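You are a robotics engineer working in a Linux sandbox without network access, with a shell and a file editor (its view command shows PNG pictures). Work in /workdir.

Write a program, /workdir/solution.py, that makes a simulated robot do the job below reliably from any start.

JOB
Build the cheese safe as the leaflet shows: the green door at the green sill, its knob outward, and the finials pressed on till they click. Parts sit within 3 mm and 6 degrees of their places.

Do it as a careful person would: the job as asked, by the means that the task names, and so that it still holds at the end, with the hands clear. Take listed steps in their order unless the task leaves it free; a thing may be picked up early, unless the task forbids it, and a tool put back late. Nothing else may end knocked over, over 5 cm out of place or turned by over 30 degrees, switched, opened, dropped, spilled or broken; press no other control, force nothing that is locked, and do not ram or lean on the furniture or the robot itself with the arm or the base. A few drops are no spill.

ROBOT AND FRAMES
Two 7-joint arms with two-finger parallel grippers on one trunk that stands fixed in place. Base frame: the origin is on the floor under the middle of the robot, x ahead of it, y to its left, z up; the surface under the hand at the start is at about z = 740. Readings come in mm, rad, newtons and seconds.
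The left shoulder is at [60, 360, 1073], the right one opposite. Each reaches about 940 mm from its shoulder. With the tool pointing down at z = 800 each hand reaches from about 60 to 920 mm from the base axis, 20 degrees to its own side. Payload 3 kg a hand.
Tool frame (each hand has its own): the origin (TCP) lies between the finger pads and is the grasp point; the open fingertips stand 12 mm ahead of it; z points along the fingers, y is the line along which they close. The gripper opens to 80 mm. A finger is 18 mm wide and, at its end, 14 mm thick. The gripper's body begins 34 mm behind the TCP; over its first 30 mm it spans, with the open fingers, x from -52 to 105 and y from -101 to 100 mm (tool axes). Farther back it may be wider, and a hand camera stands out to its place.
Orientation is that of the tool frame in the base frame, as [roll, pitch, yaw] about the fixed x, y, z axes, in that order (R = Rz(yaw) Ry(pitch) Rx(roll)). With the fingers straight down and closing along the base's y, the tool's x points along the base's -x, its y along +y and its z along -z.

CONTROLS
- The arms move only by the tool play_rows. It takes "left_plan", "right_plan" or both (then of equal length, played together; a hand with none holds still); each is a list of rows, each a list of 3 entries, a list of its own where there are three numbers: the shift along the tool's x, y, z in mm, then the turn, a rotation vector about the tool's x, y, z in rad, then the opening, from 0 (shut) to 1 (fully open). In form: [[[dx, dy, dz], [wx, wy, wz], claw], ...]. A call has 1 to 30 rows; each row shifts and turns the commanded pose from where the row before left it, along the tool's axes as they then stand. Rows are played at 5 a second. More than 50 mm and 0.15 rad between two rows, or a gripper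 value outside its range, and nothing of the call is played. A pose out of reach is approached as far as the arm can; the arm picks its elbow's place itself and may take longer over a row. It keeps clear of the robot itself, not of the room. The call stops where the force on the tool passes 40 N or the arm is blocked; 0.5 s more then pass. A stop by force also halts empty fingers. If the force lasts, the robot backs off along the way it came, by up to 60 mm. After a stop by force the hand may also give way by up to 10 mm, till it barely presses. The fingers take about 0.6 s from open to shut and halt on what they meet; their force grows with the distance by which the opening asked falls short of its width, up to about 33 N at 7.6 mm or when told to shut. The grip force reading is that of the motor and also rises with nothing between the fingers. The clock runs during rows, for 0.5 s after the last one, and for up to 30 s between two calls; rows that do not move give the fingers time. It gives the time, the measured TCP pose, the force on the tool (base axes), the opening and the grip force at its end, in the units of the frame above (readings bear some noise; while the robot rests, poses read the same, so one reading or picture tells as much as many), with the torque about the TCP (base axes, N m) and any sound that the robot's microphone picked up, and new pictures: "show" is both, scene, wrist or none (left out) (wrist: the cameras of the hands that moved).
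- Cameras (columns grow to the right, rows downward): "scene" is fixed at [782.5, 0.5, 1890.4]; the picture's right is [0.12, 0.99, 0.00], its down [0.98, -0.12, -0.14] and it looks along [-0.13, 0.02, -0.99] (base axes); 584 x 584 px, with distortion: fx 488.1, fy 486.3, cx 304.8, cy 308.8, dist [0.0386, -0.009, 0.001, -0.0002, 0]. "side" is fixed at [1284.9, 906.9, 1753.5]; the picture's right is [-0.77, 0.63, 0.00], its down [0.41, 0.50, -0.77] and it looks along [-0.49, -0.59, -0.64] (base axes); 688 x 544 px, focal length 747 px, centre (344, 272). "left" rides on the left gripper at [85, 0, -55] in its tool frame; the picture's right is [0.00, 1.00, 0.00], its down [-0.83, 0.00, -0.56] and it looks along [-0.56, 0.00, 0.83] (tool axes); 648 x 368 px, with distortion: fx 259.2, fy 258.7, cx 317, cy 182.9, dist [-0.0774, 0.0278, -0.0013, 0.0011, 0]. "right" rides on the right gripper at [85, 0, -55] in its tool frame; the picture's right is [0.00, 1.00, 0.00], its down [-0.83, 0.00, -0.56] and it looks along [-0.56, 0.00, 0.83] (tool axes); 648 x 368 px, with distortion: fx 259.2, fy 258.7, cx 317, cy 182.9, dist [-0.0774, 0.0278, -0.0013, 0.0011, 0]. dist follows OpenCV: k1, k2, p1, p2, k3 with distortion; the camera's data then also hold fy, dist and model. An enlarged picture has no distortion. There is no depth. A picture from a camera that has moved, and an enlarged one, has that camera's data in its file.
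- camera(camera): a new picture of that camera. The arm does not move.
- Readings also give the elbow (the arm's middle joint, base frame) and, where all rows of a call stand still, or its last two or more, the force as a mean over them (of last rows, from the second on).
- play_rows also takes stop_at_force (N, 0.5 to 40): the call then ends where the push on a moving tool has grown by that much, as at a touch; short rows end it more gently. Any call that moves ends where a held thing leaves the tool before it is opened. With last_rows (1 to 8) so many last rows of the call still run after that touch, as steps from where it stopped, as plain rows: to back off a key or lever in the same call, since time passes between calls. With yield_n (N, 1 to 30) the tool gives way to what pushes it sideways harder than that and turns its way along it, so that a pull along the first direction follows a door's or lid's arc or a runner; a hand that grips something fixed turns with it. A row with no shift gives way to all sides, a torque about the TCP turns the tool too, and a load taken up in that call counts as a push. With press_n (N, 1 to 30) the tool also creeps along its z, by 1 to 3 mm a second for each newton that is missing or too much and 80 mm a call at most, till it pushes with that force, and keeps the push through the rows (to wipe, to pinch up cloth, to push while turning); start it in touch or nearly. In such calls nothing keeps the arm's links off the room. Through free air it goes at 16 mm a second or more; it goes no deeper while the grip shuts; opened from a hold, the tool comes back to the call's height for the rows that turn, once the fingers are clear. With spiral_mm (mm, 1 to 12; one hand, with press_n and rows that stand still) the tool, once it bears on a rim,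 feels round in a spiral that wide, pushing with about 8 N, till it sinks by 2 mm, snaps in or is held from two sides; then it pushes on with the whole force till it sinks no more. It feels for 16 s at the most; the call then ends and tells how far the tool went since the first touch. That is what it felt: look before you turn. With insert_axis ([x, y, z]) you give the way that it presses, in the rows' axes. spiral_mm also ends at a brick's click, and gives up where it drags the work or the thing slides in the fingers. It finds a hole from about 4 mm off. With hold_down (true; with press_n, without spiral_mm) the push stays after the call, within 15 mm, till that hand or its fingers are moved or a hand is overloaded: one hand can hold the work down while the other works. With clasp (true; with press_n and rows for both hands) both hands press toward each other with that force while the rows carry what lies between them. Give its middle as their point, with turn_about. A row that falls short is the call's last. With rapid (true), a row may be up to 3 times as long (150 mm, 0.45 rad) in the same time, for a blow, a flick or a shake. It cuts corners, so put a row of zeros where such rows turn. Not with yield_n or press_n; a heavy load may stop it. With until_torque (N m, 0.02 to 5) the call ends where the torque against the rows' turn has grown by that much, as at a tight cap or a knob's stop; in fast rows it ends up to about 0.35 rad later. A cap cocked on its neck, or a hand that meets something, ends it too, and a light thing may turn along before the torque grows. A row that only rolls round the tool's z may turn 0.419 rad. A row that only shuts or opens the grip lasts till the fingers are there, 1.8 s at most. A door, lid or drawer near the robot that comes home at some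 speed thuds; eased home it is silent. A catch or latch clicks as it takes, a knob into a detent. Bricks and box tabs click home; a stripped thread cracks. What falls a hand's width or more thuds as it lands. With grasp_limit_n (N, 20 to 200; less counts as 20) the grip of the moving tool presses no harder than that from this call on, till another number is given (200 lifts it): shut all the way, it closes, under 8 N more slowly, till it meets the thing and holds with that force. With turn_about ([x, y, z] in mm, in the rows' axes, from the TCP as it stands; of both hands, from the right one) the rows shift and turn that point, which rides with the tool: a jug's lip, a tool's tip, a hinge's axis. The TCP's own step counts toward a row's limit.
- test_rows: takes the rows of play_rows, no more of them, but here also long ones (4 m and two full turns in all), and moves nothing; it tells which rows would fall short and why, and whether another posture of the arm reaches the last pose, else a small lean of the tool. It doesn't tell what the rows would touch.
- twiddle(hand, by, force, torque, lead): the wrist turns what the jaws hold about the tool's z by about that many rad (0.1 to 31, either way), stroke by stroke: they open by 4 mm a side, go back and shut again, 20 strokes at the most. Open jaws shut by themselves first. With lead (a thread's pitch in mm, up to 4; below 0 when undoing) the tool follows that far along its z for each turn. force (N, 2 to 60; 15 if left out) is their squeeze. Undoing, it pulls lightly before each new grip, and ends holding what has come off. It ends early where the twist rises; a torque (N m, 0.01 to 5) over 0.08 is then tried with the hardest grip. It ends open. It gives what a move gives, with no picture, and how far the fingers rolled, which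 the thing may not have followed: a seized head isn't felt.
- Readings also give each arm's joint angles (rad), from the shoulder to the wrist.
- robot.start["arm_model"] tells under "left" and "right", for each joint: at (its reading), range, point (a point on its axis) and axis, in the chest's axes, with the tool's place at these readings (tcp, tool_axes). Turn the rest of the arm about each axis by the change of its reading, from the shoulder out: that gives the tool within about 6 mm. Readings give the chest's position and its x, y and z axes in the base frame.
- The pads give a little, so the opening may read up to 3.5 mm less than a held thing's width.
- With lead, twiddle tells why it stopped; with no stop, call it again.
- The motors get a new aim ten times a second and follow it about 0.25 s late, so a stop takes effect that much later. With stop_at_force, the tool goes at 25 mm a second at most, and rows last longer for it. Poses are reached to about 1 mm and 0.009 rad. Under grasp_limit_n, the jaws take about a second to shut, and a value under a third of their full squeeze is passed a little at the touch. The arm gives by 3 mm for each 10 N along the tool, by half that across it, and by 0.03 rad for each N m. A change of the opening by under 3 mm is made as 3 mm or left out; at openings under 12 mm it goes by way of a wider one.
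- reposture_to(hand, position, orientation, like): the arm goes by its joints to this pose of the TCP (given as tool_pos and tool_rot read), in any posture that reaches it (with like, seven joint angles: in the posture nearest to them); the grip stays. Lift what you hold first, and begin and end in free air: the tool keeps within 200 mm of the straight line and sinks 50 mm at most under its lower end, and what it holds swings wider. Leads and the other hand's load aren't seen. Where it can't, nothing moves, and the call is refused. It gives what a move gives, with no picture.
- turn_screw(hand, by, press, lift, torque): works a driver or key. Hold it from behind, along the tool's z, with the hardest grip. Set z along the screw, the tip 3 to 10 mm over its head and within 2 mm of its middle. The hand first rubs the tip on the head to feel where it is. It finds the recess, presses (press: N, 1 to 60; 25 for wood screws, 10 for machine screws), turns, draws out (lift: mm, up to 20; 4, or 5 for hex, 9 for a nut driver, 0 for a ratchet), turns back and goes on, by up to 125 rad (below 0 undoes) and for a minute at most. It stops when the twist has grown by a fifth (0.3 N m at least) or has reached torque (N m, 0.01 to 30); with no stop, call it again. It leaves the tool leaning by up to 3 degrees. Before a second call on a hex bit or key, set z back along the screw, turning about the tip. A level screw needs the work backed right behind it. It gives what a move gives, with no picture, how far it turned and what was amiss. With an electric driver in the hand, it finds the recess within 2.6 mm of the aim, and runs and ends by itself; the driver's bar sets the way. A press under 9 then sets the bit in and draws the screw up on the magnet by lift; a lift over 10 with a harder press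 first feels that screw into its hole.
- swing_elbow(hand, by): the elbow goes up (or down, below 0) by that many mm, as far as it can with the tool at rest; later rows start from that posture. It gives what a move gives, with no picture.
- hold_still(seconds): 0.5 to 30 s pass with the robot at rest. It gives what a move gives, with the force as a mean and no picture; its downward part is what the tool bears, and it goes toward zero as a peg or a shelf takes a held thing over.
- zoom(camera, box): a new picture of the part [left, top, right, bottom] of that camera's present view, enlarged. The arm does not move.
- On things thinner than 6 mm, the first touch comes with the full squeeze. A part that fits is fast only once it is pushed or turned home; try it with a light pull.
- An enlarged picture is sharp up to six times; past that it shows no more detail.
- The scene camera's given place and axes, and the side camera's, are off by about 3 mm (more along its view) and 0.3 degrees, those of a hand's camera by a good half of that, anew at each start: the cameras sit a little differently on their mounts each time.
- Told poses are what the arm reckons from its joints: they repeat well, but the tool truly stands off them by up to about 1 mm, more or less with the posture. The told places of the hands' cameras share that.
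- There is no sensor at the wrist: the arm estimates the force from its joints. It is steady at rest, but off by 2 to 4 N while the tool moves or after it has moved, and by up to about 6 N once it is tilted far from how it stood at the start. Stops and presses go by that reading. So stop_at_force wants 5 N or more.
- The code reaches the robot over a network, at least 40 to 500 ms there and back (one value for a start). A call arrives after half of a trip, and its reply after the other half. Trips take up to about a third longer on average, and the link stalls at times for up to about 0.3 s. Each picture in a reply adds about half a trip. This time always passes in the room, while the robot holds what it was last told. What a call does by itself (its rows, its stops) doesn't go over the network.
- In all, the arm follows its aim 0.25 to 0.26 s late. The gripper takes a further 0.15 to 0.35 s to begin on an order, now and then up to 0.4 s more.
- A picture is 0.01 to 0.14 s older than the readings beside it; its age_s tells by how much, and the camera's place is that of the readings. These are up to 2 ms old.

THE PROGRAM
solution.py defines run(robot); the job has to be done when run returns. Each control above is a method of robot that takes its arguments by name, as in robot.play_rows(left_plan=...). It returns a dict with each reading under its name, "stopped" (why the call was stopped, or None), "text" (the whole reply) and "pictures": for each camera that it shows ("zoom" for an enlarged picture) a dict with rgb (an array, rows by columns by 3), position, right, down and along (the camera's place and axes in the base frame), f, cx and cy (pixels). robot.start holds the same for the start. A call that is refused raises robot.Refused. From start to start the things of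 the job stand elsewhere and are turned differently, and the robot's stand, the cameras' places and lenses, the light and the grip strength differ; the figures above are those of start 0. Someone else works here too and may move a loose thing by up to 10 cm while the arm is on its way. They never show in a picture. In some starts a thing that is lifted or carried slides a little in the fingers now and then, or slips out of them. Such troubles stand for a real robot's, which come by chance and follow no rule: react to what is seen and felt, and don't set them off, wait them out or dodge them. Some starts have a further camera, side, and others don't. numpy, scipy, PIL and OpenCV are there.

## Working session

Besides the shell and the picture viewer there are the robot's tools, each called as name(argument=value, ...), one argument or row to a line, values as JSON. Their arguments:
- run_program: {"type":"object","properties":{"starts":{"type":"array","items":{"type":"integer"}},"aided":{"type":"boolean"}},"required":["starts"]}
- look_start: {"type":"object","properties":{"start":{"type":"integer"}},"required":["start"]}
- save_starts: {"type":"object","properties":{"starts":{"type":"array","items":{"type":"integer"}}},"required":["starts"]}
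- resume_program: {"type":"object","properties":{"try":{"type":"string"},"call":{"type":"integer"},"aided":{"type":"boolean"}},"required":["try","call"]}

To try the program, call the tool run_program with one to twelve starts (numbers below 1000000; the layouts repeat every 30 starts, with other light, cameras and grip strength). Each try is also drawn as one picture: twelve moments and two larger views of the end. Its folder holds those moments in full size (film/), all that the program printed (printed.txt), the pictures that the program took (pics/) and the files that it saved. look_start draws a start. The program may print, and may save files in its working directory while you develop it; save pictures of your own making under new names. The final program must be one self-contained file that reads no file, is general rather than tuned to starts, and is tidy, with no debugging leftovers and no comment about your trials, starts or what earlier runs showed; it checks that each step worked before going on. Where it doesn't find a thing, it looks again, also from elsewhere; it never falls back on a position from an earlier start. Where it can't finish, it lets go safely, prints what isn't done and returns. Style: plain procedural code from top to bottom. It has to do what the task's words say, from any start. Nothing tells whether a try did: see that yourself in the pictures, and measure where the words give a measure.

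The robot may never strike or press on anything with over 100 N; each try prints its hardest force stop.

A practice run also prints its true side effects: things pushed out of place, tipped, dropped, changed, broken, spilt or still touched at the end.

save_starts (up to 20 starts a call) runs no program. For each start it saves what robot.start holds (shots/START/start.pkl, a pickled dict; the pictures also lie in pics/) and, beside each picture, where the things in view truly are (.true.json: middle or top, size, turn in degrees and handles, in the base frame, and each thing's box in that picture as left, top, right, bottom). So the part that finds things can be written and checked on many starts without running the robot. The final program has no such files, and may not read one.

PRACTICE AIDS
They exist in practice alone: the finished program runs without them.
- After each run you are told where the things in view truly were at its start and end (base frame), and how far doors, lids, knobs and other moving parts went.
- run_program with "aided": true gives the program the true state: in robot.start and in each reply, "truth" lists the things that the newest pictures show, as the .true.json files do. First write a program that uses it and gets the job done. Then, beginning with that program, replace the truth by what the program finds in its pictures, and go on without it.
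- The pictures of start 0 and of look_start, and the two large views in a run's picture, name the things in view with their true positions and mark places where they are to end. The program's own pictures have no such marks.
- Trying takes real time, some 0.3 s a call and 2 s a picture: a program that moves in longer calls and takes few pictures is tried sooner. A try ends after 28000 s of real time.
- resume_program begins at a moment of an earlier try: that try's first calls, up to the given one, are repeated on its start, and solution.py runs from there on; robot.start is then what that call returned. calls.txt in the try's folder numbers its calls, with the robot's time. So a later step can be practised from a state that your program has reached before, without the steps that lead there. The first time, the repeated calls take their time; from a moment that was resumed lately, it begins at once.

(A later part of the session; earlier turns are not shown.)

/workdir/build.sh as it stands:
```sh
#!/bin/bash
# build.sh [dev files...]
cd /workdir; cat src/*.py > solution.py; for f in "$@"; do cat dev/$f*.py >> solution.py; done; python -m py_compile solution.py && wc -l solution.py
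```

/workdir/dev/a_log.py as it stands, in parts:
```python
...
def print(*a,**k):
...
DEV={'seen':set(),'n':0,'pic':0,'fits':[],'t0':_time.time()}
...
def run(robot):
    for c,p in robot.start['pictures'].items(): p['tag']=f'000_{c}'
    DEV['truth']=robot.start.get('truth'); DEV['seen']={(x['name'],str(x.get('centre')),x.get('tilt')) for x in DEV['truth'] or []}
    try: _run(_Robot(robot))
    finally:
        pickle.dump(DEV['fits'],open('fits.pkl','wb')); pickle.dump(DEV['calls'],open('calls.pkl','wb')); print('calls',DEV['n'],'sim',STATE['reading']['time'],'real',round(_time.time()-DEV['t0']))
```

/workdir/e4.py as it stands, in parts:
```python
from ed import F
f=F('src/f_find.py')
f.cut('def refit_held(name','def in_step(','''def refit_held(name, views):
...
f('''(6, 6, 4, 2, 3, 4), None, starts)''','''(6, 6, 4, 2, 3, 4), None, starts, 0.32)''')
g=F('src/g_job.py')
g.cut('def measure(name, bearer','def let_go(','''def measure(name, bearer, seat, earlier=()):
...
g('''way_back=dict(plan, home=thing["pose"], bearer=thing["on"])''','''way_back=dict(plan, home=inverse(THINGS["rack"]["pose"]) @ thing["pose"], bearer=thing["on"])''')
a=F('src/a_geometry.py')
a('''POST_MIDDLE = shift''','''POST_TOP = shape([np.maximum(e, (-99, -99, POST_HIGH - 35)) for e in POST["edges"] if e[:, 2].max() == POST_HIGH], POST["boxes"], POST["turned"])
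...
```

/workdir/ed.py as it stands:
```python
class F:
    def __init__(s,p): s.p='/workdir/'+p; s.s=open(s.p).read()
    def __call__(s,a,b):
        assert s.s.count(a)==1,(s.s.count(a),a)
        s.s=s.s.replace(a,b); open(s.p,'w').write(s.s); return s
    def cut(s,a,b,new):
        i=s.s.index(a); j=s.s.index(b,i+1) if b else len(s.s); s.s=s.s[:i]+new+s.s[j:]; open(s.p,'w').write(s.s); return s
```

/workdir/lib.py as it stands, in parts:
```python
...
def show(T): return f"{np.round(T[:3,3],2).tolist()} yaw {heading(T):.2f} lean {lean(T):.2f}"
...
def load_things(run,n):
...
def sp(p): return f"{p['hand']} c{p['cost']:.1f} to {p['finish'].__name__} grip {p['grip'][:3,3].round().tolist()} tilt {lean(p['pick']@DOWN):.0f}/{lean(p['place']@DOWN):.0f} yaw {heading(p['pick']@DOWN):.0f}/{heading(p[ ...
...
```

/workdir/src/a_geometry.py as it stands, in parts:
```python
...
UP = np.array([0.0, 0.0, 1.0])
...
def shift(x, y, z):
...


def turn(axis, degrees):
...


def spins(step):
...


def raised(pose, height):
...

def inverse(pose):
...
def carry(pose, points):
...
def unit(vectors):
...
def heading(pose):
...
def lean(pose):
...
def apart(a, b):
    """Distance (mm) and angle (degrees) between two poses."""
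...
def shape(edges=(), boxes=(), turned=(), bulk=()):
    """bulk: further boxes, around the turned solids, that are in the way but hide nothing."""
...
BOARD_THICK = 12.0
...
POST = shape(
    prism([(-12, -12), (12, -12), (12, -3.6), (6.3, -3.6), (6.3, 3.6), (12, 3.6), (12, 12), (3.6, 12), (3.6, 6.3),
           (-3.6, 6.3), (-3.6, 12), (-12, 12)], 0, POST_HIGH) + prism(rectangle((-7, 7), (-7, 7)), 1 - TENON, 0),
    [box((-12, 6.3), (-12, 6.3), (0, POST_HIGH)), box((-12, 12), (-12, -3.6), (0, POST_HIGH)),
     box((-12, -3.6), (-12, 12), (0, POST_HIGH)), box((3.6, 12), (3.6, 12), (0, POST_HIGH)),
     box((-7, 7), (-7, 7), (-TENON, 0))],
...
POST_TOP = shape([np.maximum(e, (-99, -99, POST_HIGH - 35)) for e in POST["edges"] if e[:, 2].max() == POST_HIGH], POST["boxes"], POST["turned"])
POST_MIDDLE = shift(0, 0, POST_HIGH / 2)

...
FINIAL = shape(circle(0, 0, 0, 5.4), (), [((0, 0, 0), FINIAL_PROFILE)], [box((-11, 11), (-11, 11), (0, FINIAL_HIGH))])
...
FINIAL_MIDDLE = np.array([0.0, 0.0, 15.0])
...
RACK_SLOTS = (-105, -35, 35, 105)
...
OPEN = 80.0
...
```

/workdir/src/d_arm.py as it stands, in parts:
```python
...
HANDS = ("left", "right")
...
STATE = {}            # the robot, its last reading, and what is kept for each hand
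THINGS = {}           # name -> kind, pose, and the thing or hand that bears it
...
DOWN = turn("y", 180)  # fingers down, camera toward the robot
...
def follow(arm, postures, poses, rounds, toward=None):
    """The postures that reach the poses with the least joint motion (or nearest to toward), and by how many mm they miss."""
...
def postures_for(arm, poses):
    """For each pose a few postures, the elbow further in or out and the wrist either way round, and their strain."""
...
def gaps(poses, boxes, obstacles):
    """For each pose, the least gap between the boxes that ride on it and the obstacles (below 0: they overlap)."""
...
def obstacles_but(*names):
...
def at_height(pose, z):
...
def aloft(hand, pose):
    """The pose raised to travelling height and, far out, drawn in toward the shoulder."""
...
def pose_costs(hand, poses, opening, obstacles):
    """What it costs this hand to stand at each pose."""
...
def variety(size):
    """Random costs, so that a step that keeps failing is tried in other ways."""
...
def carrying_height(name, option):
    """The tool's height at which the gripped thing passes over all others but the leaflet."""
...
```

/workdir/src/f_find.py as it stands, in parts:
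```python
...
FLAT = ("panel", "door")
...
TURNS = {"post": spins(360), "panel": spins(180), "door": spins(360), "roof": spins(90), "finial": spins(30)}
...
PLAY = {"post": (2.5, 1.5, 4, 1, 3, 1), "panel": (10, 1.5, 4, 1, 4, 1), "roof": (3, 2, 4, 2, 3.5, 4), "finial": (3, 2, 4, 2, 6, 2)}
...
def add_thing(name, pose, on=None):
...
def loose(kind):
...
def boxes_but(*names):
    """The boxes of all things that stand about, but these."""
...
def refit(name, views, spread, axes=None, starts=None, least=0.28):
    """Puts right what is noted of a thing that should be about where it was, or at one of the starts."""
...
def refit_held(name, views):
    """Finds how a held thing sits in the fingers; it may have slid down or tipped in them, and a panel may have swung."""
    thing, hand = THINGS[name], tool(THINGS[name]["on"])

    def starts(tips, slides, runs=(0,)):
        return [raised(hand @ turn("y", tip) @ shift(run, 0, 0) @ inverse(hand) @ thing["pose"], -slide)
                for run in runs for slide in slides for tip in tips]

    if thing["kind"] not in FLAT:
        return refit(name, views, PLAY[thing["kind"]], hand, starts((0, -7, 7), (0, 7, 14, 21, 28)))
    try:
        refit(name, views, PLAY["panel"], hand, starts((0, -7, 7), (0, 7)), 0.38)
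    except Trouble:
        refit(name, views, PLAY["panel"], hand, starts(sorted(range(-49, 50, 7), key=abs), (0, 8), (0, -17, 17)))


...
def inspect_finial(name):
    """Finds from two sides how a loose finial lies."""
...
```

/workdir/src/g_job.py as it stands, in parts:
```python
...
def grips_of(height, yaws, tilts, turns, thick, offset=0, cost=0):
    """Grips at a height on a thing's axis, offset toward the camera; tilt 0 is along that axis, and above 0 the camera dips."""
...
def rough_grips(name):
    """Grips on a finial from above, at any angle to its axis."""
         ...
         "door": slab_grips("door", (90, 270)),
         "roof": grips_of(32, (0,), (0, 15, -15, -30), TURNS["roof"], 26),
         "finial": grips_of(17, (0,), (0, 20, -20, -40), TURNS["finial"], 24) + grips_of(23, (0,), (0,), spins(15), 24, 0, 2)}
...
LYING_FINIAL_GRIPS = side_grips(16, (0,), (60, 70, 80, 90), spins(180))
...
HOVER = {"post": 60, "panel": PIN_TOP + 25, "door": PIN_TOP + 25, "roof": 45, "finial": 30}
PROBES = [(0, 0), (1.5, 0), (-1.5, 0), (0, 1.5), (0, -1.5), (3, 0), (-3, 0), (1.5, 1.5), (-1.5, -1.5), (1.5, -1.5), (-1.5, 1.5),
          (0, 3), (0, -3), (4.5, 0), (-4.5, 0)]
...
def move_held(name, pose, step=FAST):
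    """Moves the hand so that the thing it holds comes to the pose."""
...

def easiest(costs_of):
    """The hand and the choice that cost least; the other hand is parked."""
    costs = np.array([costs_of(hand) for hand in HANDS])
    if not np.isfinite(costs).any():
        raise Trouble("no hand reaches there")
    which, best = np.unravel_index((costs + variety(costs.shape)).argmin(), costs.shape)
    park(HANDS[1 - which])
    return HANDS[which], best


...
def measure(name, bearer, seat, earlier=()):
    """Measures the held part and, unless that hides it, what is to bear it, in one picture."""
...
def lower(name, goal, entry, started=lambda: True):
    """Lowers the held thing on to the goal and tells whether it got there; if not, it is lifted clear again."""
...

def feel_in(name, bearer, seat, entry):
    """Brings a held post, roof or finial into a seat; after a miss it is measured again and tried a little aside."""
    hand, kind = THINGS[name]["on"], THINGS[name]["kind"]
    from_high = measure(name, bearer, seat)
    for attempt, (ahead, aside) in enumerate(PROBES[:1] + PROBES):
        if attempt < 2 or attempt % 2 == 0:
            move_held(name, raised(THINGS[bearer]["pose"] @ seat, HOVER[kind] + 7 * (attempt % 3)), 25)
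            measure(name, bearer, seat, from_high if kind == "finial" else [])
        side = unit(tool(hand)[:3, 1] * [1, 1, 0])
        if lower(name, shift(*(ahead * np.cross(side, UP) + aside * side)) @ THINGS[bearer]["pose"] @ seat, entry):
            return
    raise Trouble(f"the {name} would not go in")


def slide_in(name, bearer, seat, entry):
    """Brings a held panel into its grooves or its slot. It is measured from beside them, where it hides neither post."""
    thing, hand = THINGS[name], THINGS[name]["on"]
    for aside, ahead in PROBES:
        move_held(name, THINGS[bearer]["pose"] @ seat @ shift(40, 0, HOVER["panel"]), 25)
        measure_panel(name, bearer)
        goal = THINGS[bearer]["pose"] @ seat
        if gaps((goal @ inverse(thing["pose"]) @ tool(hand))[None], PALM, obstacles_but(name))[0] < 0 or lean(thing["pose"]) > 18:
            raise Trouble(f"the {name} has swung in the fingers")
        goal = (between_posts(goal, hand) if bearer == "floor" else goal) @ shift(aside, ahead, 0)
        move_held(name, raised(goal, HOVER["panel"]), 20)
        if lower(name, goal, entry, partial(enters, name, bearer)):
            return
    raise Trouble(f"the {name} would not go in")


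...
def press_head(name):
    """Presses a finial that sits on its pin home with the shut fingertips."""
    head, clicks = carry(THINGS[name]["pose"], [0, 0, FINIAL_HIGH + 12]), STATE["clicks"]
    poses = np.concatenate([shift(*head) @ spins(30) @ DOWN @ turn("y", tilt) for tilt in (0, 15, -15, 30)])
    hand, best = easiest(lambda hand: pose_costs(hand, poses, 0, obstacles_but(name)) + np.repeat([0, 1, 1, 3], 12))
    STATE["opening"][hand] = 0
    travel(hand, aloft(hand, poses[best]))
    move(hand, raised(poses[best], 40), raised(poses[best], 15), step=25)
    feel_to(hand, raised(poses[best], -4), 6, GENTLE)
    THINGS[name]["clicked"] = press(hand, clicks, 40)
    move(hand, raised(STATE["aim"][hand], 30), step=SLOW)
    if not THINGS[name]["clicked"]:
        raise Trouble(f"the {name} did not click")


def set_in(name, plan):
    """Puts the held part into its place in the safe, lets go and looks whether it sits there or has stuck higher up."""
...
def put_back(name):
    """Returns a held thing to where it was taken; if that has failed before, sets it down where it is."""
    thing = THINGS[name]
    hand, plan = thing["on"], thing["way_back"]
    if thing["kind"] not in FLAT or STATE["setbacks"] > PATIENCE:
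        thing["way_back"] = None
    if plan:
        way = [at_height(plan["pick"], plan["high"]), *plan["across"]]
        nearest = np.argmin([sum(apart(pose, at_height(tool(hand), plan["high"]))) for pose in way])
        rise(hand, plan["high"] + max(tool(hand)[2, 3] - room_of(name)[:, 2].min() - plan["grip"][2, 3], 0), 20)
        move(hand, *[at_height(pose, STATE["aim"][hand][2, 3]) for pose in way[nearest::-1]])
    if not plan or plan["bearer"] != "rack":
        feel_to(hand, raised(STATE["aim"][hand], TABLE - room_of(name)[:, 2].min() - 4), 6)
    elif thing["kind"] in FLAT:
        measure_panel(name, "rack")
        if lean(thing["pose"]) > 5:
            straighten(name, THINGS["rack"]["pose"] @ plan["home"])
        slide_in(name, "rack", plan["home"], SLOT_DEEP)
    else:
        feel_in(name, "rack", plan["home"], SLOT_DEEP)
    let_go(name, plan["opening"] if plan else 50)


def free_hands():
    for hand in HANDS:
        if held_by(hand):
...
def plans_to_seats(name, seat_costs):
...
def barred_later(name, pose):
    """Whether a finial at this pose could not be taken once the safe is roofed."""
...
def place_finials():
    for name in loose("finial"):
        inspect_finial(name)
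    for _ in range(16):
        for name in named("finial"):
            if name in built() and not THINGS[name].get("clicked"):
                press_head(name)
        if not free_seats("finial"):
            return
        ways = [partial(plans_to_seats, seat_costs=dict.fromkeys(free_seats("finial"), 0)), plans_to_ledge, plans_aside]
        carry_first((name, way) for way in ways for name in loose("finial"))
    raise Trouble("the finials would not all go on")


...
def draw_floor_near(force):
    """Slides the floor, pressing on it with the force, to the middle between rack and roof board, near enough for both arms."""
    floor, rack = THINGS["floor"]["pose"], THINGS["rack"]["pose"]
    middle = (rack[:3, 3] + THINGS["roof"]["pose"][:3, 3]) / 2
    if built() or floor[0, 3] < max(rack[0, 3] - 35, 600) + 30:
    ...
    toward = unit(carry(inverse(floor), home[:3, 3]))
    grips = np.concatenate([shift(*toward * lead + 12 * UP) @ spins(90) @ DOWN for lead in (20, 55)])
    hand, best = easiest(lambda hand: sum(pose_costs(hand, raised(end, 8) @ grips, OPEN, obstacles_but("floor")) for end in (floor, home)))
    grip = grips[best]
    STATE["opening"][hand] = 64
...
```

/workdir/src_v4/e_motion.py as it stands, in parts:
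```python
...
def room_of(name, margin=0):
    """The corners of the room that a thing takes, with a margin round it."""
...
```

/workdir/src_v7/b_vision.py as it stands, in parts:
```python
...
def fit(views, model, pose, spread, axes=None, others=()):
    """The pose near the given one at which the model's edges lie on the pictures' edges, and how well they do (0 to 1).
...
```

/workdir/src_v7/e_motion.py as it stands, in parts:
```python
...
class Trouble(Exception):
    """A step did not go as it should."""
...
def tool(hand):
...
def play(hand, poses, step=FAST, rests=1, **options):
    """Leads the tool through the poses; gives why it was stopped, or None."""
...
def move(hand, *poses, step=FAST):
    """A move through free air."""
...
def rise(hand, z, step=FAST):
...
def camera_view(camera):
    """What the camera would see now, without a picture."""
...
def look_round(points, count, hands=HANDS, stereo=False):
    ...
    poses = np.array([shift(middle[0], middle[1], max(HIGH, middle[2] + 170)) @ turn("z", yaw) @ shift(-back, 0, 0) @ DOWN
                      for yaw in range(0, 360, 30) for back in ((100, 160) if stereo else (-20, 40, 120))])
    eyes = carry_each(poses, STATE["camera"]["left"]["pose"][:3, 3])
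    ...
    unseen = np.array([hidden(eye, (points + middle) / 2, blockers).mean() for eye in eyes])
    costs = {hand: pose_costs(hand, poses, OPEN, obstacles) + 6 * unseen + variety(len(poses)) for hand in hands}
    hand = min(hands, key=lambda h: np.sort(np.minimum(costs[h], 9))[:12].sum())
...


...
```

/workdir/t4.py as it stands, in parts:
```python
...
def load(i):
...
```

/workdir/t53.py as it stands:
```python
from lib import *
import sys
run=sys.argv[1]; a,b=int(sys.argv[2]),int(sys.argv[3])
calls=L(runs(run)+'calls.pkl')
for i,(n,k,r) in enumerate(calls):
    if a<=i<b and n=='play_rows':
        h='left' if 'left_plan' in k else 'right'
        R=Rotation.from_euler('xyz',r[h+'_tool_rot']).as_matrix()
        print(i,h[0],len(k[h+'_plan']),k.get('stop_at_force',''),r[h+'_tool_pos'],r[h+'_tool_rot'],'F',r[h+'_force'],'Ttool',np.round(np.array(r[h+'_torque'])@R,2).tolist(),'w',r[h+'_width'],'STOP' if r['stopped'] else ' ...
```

```bash
cd /workdir && cp -r src src_v8 && cat > e1.py <<'E'
from ed import F
a=F('src/a_geometry.py')
a('''POST_MIDDLE = shift''','''POST_FOOT = shape([np.minimum(e, (99, 99, 30)) for e in POST["edges"] if e[:, 2].min() <= 0], POST["boxes"])
POST_MIDDLE = shift''')
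e=F('src/e_motion.py')
e('''for back in ((100, 160) if stereo else (-20, 40, 120))])''','''for back in ((100, 160, 260) if stereo else (-20, 40, 120, 260))])''')
e('''    costs = {hand: pose_costs(hand, poses, OPEN, obstacles) + 6 * unseen + variety(len(poses)) for hand in hands}''',
'''    far = np.linalg.norm((poses[:, :3, 3] - middle)[:, :2], axis=1) > 200
    costs = {hand: pose_costs(hand, poses, OPEN, obstacles) + 6 * unseen + 6 * far + variety(len(poses)) for hand in hands}''')
f=F('src/f_find.py')
f('''    if thing["kind"] not in FLAT:
        return refit(name, views, PLAY[thing["kind"]], hand, starts((0, -7, 7), (0, 7, 14, 21, 28)))
    try:
        refit(name, views, PLAY["panel"], hand, starts((0, -7, 7), (0, 7)), 0.38)
    except Trouble:
        refit(name, views, PLAY["panel"], hand, starts(sorted(range(-49, 50, 7), key=abs), (0, 8), (0, -17, 17)))
''','''    if thing["kind"] in FLAT:
        try:
            refit(name, views, PLAY["panel"], hand, starts((0, -7, 7), (0, 7)), 0.38)
        except Trouble:
            refit(name, views, PLAY["panel"], hand, starts(sorted(range(-49, 50, 7), key=abs), (0, 8), (0, -17, 17)))
    else:
        refit(name, views, PLAY[thing["kind"]], hand, starts((0, -7, 7), (0, 7, 14, 21, 28)))
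    if thing["kind"] == "post":
        pose, support = fit([dict(view, hiders=view["hands"]) for view in views], POST_FOOT, thing["pose"], (0, 0, 0, 0, 2, 0), hand)
        if support > 0.45:
            thing["pose"] = pose
''')
g=F('src/g_job.py')
g('''grips_of(32, (0,), (0, 15, -15, -30), TURNS["roof"], 26),''','''grips_of(32, (0,), (0,), TURNS["roof"], 26) + grips_of(32, (0,), (15, -15, -30), TURNS["roof"], 26, 0, 1.5),''')
g.cut('def feel_in(','def slide_in(','''def feel_in(name, bearer, seat, entry):
    """Brings a held post, roof or finial into a seat; after a miss it is measured again and tried a little aside.
    A post is measured where its end shows against the dark of the socket."""
    thing, hand = THINGS[name], THINGS[name]["on"]
    from_high = measure(name, bearer, seat)
    for attempt, (ahead, aside) in enumerate(PROBES[:1] + PROBES):
        hover = (HOVER[thing["kind"]] + 7 * (attempt % 3)) * UP
        if thing["kind"] == "post":
            sight = camera_view(hand)["pose"][:3, 3] - thing["pose"][:3, 3]
            sight -= 12 * unit(sight * [1, 1, 0])
            hover = sight * hover[2] / sight[2] - 12 * unit(sight * [1, 1, 0])
        move_held(name, shift(*hover) @ THINGS[bearer]["pose"] @ seat, 25)
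        measure(name, bearer, seat, from_high if thing["kind"] == "finial" else [])
        side = unit(tool(hand)[:3, 1] * [1, 1, 0])
        if lower(name, shift(*(ahead * np.cross(side, UP) + aside * side)) @ THINGS[bearer]["pose"] @ seat, entry):
            return
    raise Trouble(f"the {name} would not go in")


''')
g('''    for aside, ahead in PROBES:
        move_held(name, THINGS[bearer]["pose"] @ seat @ shift(40, 0, HOVER["panel"]), 25)''',
'''    shoulder = carry(inverse(THINGS[bearer]["pose"] @ seat), STATE["arm"][hand]["points"][1])
    for aside, ahead in PROBES:
        move_held(name, THINGS[bearer]["pose"] @ seat @ shift(np.copysign(40, shoulder[0]), 0, HOVER["panel"]), 25)''')
g('''        way = [at_height(plan["pick"], plan["high"]), *plan["across"]]
        nearest = np.argmin([sum(apart(pose, at_height(tool(hand), plan["high"]))) for pose in way])
        rise(hand, plan["high"] + max(tool(hand)[2, 3] - room_of(name)[:, 2].min() - plan["grip"][2, 3], 0), 20)
        move(hand, *[at_height(pose, STATE["aim"][hand][2, 3]) for pose in way[nearest::-1]])
''','''        high = max(carrying_height(name, dict(plan, grip=inverse(thing["pose"]) @ tool(hand))), plan["high"])
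        way = [at_height(pose, high) for pose in (plan["pick"], *plan["across"])]
        nearest = np.argmin([sum(apart(pose, at_height(tool(hand), high))) for pose in way])
        play(hand, [at_height(STATE["aim"][hand], high)], 20)
        play(hand, way[nearest::-1])
        move(hand, at_height(plan["pick"], min(high, tool(hand)[2, 3])))
''')
g('''    for name in loose("finial"):
        inspect_finial(name)
    for _ in range(16):''','''    for name in loose("finial"):
        with suppress(Trouble):
            inspect_finial(name)
    for _ in range(16):''')
g('''    grips = np.concatenate([shift(*toward * lead + 12 * UP) @ spins(90) @ DOWN for lead in (20, 55)])
    hand, best = easiest(lambda hand: sum(pose_costs(hand, raised(end, 8) @ grips, OPEN, obstacles_but("floor")) for end in (floor, home)))
''','''    grips = np.concatenate([shift(*toward * lead + 12 * UP) @ spins(90) @ DOWN for lead in (20, 55, -15)])
    costs = {hand: sum(pose_costs(hand, raised(end, 8) @ grips, OPEN, obstacles_but("floor")) for end in (floor, home)) for hand in HANDS}
    if not np.isfinite(list(costs.values())).any():
        return
    hand, best = easiest({hand: cost + np.repeat([0, 0, 2], 4) for hand, cost in costs.items()})
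''')
g('''def easiest(costs_of):
    """The hand and the choice that cost least; the other hand is parked."""
    costs = np.array([costs_of(hand) for hand in HANDS])
''','''def easiest(costs):
    """Of each hand's costs, the hand and the choice that cost least; the other hand is parked."""
    costs = np.array([costs[hand] for hand in HANDS])
''')
g('''easiest(lambda hand: pose_costs(hand, poses, 0, obstacles_but(name)) + np.repeat([0, 1, 1, 3], 12))''',
'''easiest({hand: pose_costs(hand, poses, 0, obstacles_but(name)) + np.repeat([0, 1, 1, 3], 12) for hand in HANDS})''')
E
python e1.py && cat > t62.py <<'E'
from lib import *
for n in (3,4):
    load_things('034_start16',n)
    print(n,[(k,t['on'],t.get('seat'),t['pose'][:3,3].round().tolist()) for k,t in THINGS.items() if t['kind'] in FLAT+('post',)])
load_things('035_start16',9)
for n in loose('finial'):
    print(n,show(THINGS[n]['pose']),[sp(p) for w in (plans_to_ledge,plans_aside) for p in islice(w(n),1)])
E
python t62.py
```

```text
3 [('post 1', 'floor', 0, [560.0, -153.0, 764.0]), ('post 2', 'floor', 2, [717.0, 10.0, 764.0]), ('panel 2', 'rack', None, [636.0, -384.0, 752.0]), ('post 3', 'floor', 1, [720.0, -150.0, 764.0]), ('panel 3', 'rack', None, [706.0, -384.0, 752.0]), ('door', 'rack', None, [776.0, -384.0, 752.0]), ('post 4', 'floor', 3, [557.0, 7.0, 764.0]), ('panel 1', None, None, [557.0, -69.0, 791.0])]
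4 [('post 1', 'floor', 0, [560.0, -154.0, 764.0]), ('post 2', 'floor', 2, [717.0, 10.0, 764.0]), ('panel 2', 'rack', None, [636.0, -384.0, 752.0]), ('post 3', 'floor', 1, [720.0, -150.0, 764.0]), ('panel 3', 'rack', None, [706.0, -383.0, 752.0]), ('door', 'rack', None, [776.0, -383.0, 752.0]), ('post 4', 'floor', 3, [557.0, 6.0, 764.0])]
finial 2 [865.91, 151.65, 752.0] yaw 0.00 lean 90.00 []
finial 3 [890.73, 270.44, 752.0] yaw 0.00 lean 90.00 []
finial 4 [993.0, 111.0, 740.0] yaw 0.00 lean 0.00 []
```

```bash
cd /workdir && cat > t62.py <<'E'
from lib import *
load_things('035_start16',9)
for n in loose('finial')[:2]:
    ob=obstacles_but(n)
    G=LYING_FINIAL_GRIPS+rough_grips(n)
    P=np.concatenate([THINGS[n]['pose']@t@g for c,g,t,th in G])
    c=pose_costs('left',P,40,ob); ok=np.isfinite(c)
    print(n,ok.sum(),len(P),[(round(lean(p@DOWN)),round(heading(p@DOWN)),round(x,1),round(float(pose_costs('left',at_height(p,1000)[None],40,ob)[0]),1),round(float(pose_costs('left',aloft('left',p)[None],40,ob)[0]),1)) for p,x in list(zip(P[ok],c[ok]))[:14]])
    board, pose = THINGS["board"]["pose"], THINGS[n]["pose"]
    side = np.sign(carry(inverse(board), THINGS["floor"]["pose"][:3, 3])[1])
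    spots = [carry(board, (x, -side * 180, 0)) for x in (10, 90)] + [carry(board, (118, -side * y, BOARD_THICK)) for y in (0, 70)]
    rests = [shift(0, 0, 16) @ spin @ turn("y", 90) @ shift(*-FINIAL_MIDDLE) for spin in spins(45)]
    poses = np.array([shift(*spot) @ rest for spot in spots for rest in rests])
    print(np.round(spots).tolist(),gaps(poses, FINIAL["bulk"], boxes_but(n, "board")).round()[::8],[int(barred_later(n,g)) for g in poses])
E
python t62.py
```

```text
finial 2 0 184 []
[[678.0, 385.0, 740.0], [758.0, 386.0, 740.0], [787.0, 206.0, 752.0], [786.0, 276.0, 752.0]] [30. 30. 30. 30.] [0, 0, 0, 1, 1, 1, 0, 0, 0, 0, 0, 0, 0, 0, 0, 0, 0, 1, 1, 0, 0, 0, 1, 1, 0, 1, 0, 0, 0, 0, 0, 1]
finial 3 0 184 []
[[678.0, 385.0, 740.0], [758.0, 386.0, 740.0], [787.0, 206.0, 752.0], [786.0, 276.0, 752.0]] [30. 30. 30. 30.] [0, 0, 0, 1, 1, 1, 0, 0, 0, 0, 0, 0, 0, 0, 0, 0, 0, 1, 1, 0, 0, 0, 0, 1, 0, 1, 0, 0, 0, 0, 0, 0]
```

```bash
cd /workdir && cat > t63.py <<'E'
from lib import *
load_things('035_start16',9)
arm=STATE['arm']['left']; print(arm['points'][1],arm['range'].round(2).tolist())
for tilt in (0,15,30,45,60):
    row=[]
    for yaw in (0,90,180):
        best=(0,0)
        for x in range(760,1000,10):
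            P=(shift(x,270,757)@turn('y',-tilt)@turn('z',yaw)@DOWN)[None]
            q,c=postures_for(arm,P); miss=follow(arm,q[0],np.repeat(P,6,0),0)[1]
            if np.isfinite(c).any(): best=(x,best[1])
            if miss.min()<2: best=(best[0],x)
        row.append(best)
    print(tilt,row)
E
python t63.py
```

```text
[  60.1  360.1 1073.1] [[-2.86, 2.86], [-1.73, 1.73], [-2.86, 2.86], [0.1, 3.04], [-2.86, 2.86], [-0.58, 3.12], [-3.65, 2.08]]
0 [(840, 850), (840, 850), (840, 850)]
15 [(890, 900), (890, 900), (890, 900)]
30 [(920, 930), (920, 930), (920, 930)]
45 [(930, 940), (930, 940), (930, 940)]
60 [(930, 930), (920, 930), (930, 930)]
```

```bash
cd /workdir && cat > dev/r_resume.py <<'E'
_fh=free_hands
def free_hands():
    if DEV.get('resumed'): return _fh()
    DEV['resumed']=True
    T,_=pickle.load(open('/workdir/runs/034_start16/things3.pkl','rb')); THINGS.update(T)
    name,hand='panel 1','right'
    add_thing(name,THINGS['rack']['pose']@shift(RACK_SLOTS[0],-40,12),'rack')
    plan=min([p for k in range(3) for p in islice(plans_to_seats(name,{k:0}),30) if p['hand']==hand],key=lambda p:sum(apart(at_height(p['place'],0),at_height(tool(hand),0))))
    print('resume plan',plan['place'][:3,3],tool(hand)[:3,3])
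    STATE['opening'][hand]=0; STATE['in work']=name
    thing=THINGS[name]
    thing.update(way_back=dict(plan, home=inverse(THINGS["rack"]["pose"]) @ thing["pose"], bearer=thing["on"]), on=hand, pose=tool(hand) @ inverse(plan["grip"]))
    set_in(name,plan)
_begin=begin
def begin(robot):
    start=dict(robot.start,arm_model=pickle.load(open('/workdir/shots/16/start.pkl','rb'))['arm_model']) if 'arm_model' not in robot.start else robot.start
    first=pickle.load(open('/workdir/shots/16/start.pkl','rb'))
    class R: pass
    r=R(); r.start=first
    _begin(r); STATE.update(robot=robot,reading=start); STATE['aim']={h:tool(h) for h in HANDS}
def calibrate(hand): pass
E
./build.sh a c l r; sed -n 1,8p runs/034_start16/log.txt | cut -c1-150
```

```text
2211 solution.py
    fit0 comb [0] s0.76 d[2.0, 1.2, -2.9] r[0.0, -0.0, -0.0] -> [652.7, 177.2, 1046.4] y179.9 l179.9
    fit1 comb [1] s0.70 d[-1.9, 0.0, 1.2] r[-0.0, 0.0, 0.0] -> [347.1, -667.4, 1025.4] y-179.9 l180.0
      true#6 napkin [452, -484, 765] 0
      true#10 pan [470, -960, 905] 90
      true#11 t-shirt [398, -96, 772] 0
    find floor (0.44, 0.99)
    find roof (0.33, 0.87)
    find rack (0.38, 0.78)
```

```bash
cd /workdir && python - <<'E'
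s=open('dev/r_resume.py').read()
s=s.replace("def calibrate(hand): pass","def calibrate(hand): STATE['correction'][hand]=-np.array({'left':[2.0,1.2,-2.9],'right':[-1.9,0,1.2]}[hand])@STATE['camera'][hand]['pose'][:3,:3]")
open('dev/r_resume.py','w').write(s)
s=open('dev/a_log.py').read()
s=s.replace("for c,p in robot.start['pictures'].items()","for c,p in (robot.start.get('pictures') or {}).items()")
open('dev/a_log.py','w').write(s)
E
./build.sh a c l r
```

```text
2211 solution.py
```

resume_program(
  try="034_start16",
  call=205,
  aided=true,
)

```text
start 16: the program ran to its end; ended at 1140 s after 402 calls; force stops 1, the hardest at 40 N; side effects: none; picture: runs/036_start16/film.png
truly, at the start (base frame, mm): cheese safe floor middle [705.0, -62.0, 752.0], turned 98.0 degrees; grooved post middle [775.0, -245.0, 844.0], turned 90.0 degrees; grooved post middle [705.0, -245.0, 844.0], turned 180.0 degrees; grooved post middle [635.0, -245.0, 844.0], turned 90.0 degrees; grooved post middle [565.0, -245.0, 844.0], turned 0.0 degrees; gauze door middle [781.0, -385.0, 821.0], turned 90.0 degrees; gauze panel middle [705.0, -385.0, 821.0], turned 90.0 degrees; gauze panel middle [635.0, -385.0, 821.0], turned 90.0 degrees; gauze panel middle [565.0, -385.0, 821.0], turned 90.0 degrees; cheese safe roof middle [640.0, 205.0, 789.0], turned 90.0 degrees; wooden finial middle [788.0, 115.0, 768.0], turned 90.0 degrees; wooden finial middle [788.0, 175.0, 768.0], turned 90.0 degrees; wooden finial middle [788.0, 235.0, 768.0], turned 90.0 degrees; wooden finial middle [789.0, 311.0, 764.0], turned -11.0 degrees; roof board middle [670.0, 205.0, 751.0], turned 90.0 degrees; leaflet middle [405.0, 226.0, 873.0], turned 89.0 degrees
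truly, at the end (base frame, mm): cheese safe floor middle [639.0, -72.0, 752.0], turned 91.0 degrees; grooved post middle [558.0, 6.0, 842.0], turned -89.0 degrees; grooved post middle [721.0, -150.0, 842.0], turned 91.0 degrees; grooved post middle [718.0, 10.0, 842.0], turned -178.0 degrees; grooved post middle [561.0, -154.0, 842.0], turned 3.0 degrees; gauze door middle [725.0, -70.0, 833.0], turned 91.0 degrees; gauze panel middle [641.0, -152.0, 833.0], turned 1.0 degrees; gauze panel middle [638.0, 8.0, 833.0], turned 1.0 degrees; gauze panel middle [559.0, -75.0, 833.0], turned 91.0 degrees; cheese safe roof middle [640.0, -71.0, 931.0], turned -179.0 degrees; wooden finial middle [718.0, 10.0, 933.0], turned 92.0 degrees; wooden finial middle [561.0, -154.0, 933.0], turned 90.0 degrees; wooden finial middle [558.0, 6.0, 933.0], turned 102.0 degrees; wooden finial middle [721.0, -150.0, 933.0], turned 102.0 degrees; checked napkin middle [452.0, -484.0, 765.0], its own corners [[430.0, -482.0, 752.0], [431.0, -369.0, 744.0], [450.0, -597.0, 772.0], [417.0, -545.0, 740.0]], 19% lying open; copper jam pan middle [470.0, -960.0, 905.0], turned 90.0 degrees
resume plan [613.5988945    7.9155835  876.00000005] [ 612.3    8.7 1067.5] #0
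SLID panel #4 s0.21 d[-8.7, 0.1, 1.7] r[0.6, -2.1, -0.1] #4
SLID panel #4 s0.51 d[-19.0, 0.2, 14.7] r[-0.2, 32.5, -0.2] #4
Taking stock again: the panel 1 has swung in the fingers #4
SLID panel #20 s0.45 d[-4.6, -2.4, -2.0] r[0.0, -3.1, -0.4] #20
miss panel 1  #24
Taking stock again: the finial 4 slipped out of the fingers #343
The cheese safe is built. #402
calls 402 sim 1140.4 real 1192 #402
```

```bash
cd /workdir && sed -n 1,36p runs/036_start16/log.txt | cut -c1-230; python t53.py 036_start16 3 26 | cut -c1-150
```

```text
resume plan [613.5988945    7.9155835  876.00000005] [ 612.3    8.7 1067.5]
    fit0 comb [0] s0.54 d[-0.7, 1.9, -0.5] r[0.0, 0.0, 0.1] -> [637.7, -69.6, 763.5] y1.5 l0.0
    fit1 comb [1] s0.56 d[0.7, -2.7, 0.2] r[0.0, -0.0, -0.0] -> [638.4, -72.3, 763.7] y1.5 l0.0
    fit2 panelH [0, 1] s0.21 d[-8.7, 0.1, 1.7] r[0.6, -2.1, -0.1] -> [649.4, -32.6, 956.3] y-88.8 l1.9
SLID panel #4 s0.21 d[-8.7, 0.1, 1.7] r[0.6, -2.1, -0.1]
    fit3 panelH [0, 1] s0.51 d[-19.0, 0.2, 14.7] r[-0.2, 32.5, -0.2] -> [592.1, -32.1, 948.0] y-88.8 l32.9
SLID panel #4 s0.51 d[-19.0, 0.2, 14.7] r[-0.2, 32.5, -0.2]
    fit4 panel [0] s0.61 d[0.0, -0.0, -0.0] r[-0.0, 0.0, -0.0] -> [592.1, -32.0, 948.0] y-88.8 l32.9
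Taking stock again: the panel 1 has swung in the fingers
      true#5 leaflet [405, 226, 873] 89
      true#6 napkin [452, -484, 765] 0; board [670, -345, 754] 90
    fit5 comb [2] s0.50 d[-1.8, -0.1, -0.2] r[-0.0, 0.0, 0.1] -> [668.8, -344.3, 739.8] y0.4 l0.0
    fit6 comb [3] s0.55 d[0.4, -2.7, 0.7] r[0.0, -0.0, -0.0] -> [669.3, -346.9, 740.5] y0.4 l0.0
    fit7 panelH [2, 3] s0.51 d[1.0, -0.8, -0.3] r[0.2, 0.3, 0.1] -> [566.2, -430.7, 1001.0] y0.5 l32.6
    fit8 panel [2] s0.67 d[0.0, -0.0, 0.0] r[-0.0, -0.0, -0.0] -> [566.2, -430.7, 1001.0] y0.5 l32.6
    #13 r [584.1, -350.9, 926.9] F[-0.2, 1.9, 0.3] w1.9 {'stop_at_force': 6} | stopped in row 22 (right hand): TOUCH
    fit9 comb [4] s0.53 d[0.4, 0.2, -0.9] r[-0.0, 0.0, -0.1] -> [669.2, -344.1, 739.1] y0.3 l0.0
    fit10 comb [5] s0.56 d[0.2, -2.9, 1.3] r[0.0, -0.0, -0.0] -> [669.5, -347.0, 740.4] y0.3 l0.0
    fit11 panelH [4, 5] s0.45 d[-4.6, -2.4, -2.0] r[0.0, -3.1, -0.4] -> [526.2, -374.4, 948.6] y0.9 l2.9
SLID panel #20 s0.45 d[-4.6, -2.4, -2.0] r[0.0, -3.1, -0.4]
    fit12 panel [4] s0.69 d[-0.0, -0.1, -0.0] r[-0.0, 0.0, -0.0] -> [526.1, -374.4, 948.6] y0.9 l2.9
    LOWER panel 1 False 
miss panel 1 
    fit13 comb [6] s0.54 d[0.1, -0.1, -0.9] r[-0.0, 0.0, -0.1] -> [669.3, -344.2, 739.1] y0.2 l0.0
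    fit14 comb [7] s0.57 d[0.3, -2.8, 1.3] r[0.0, -0.0, -0.0] -> [669.6, -347.0, 740.3] y0.2 l0.0
    fit15 panelH [6, 7] s0.49 d[-0.2, 0.1, -0.0] r[0.0, 0.1, 0.0] -> [525.1, -384.2, 943.6] y-0.1 l0.2
    fit16 panel [6] s0.79 d[-0.0, 0.0, -0.0] r[0.0, 0.0, -0.0] -> [525.1, -384.2, 943.6] y-0.0 l0.2
    fit17 comb [8] s0.51 d[0.8, 0.1, -0.5] r[0.0, 0.0, -0.1] -> [670.1, -344.0, 739.5] y0.2 l0.0
    fit18 comb [9] s0.59 d[-0.7, -2.7, 1.0] r[-0.0, -0.0, -0.0] -> [669.5, -346.8, 740.5] y0.2 l0.0
    fit19 panelH [8, 9] s0.59 d[-0.3, -0.1, 0.4] r[0.1, 0.1, 0.2] -> [565.6, -385.1, 760.4] y0.3 l0.3
    fit20 panel [8] s0.62 d[0.0, -0.0, -0.0] r[-0.1, 0.0, -0.0] -> [565.4, -385.1, 760.4] y0.3 l0.3
    #37 r [565.7, -431.9, 862.0] F[0.4, 0.5, -1.0] w1.9 {'stop_at_force': 8} | stopped in row 5 (right hand): TOUCH
    LOWER panel 1 True  enters [12.3, 12.5]
      true#46 pan [470, -960, 905] 90
    fit21 comb* [10, 11, 12, 13, 14, 15] s0.37 d[1.0, -1.9, -0.0] r[-0.0, -0.0, -0.0] -> [638.7, -71.5, 763.5] y1.4 l0.0
    fit22 comb* [10, 11, 12, 13, 14, 15] s0.42 d[0.9, 0.3, 0.2] r[-0.0, -0.0, 0.1] -> [671.0, -343.8, 739.8] y0.3 l0.0
4 r 4  [614.4, -31.7, 1121.6] [-3.14, -0.007, -3.122] F [0.5, 0.7, -1.3] Ttool [0.05, 0.0, -0.16] w 1.9 
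5 r 15  [563.8, -407.4, 1123.3] [3.14, -0.005, -1.58] F [-0.7, 1.1, -0.8] Ttool [0.03, 0.06, -0.11] w 1.9 
6 r 2  [566.2, -407.7, 1121.8] [3.138, 0.004, -1.562] F [0.3, 1.6, -0.6] Ttool [-0.07, 0.2, -0.18] w 1.9 
10 r 4  [583.8, -350.0, 1122.0] [3.138, 0.004, -1.56] F [0.2, 1.7, -1.3] Ttool [-0.01, 0.22, -0.16] w 1.9 
11 r 30 6 [584.5, -350.5, 1005.8] [3.138, 0.004, -1.56] F [-0.6, 0.7, -0.7] Ttool [0.02, 0.14, -0.21] w 1.9 
12 r 23 6 [584.1, -350.9, 926.9] [3.138, 0.004, -1.56] F [-0.2, 1.9, 0.3] Ttool [-0.06, 0.25, -0.24] w 1.9 STOP
13 r 30  [585.2, -419.5, 878.6] [-3.14, 0.009, -1.56] F [1.2, 0.0, 3.3] Ttool [-0.17, -0.06, -0.26] w 1.9 
14 r 7  [586.4, -427.8, 879.3] [-3.138, 0.007, -1.557] F [-0.1, 4.6, 11.9] Ttool [-0.25, -0.12, -0.12] w 1.9 
15 r 10  [585.4, -429.6, 1049.9] [3.138, 0.003, -1.557] F [0.5, 1.0, -1.1] Ttool [0.01, 0.17, -0.12] w 1.9 
16 r 2  [586.8, -428.0, 1056.3] [-3.136, 0.004, -1.557] F [1.1, 0.9, -2.1] Ttool [-0.15, 0.14, -0.08] w 1.9 
17 r 4  [526.3, -427.1, 1056.3] [-3.136, 0.004, -1.557] F [0.8, 0.8, -1.6] Ttool [-0.09, 0.01, -0.16] w 1.9 
20 r 3  [565.2, -431.1, 1054.7] [-3.138, -0.049, -1.564] F [0.3, 1.2, -1.5] Ttool [-0.0, 0.31, -0.2] w 1.9 
21 r 30 10 [565.7, -431.4, 937.9] [-3.138, -0.047, -1.566] F [1.4, -1.4, -1.8] Ttool [-0.17, -0.12, -0.25] w 1.9 
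22 r 15 10 [566.1, -431.1, 883.0] [-3.138, -0.047, -1.566] F [0.2, 1.1, -0.5] Ttool [-0.09, 0.18, -0.21] w 1.9 
23 r 21  [564.6, -431.3, 1054.9] [-3.138, -0.047, -1.566] F [1.0, -0.4, -1.9] Ttool [-0.13, -0.1, 0.05] w 1.9 
24 r 3  [524.5, -431.1, 1054.1] [-3.136, -0.049, -1.574] F [-0.6, 0.8, -2.2] Ttool [0.15, 0.16, -0.08] w 1.9 
```

```bash
cd /workdir && python - <<'E'
from ed import F
g=F('src/g_job.py')
g('''@ tool(hand), 10) > 2.5:
        return False''','''@ tool(hand), 10) > 4:
        return False''')
E
./build.sh a c l
```

```text
2190 solution.py
```

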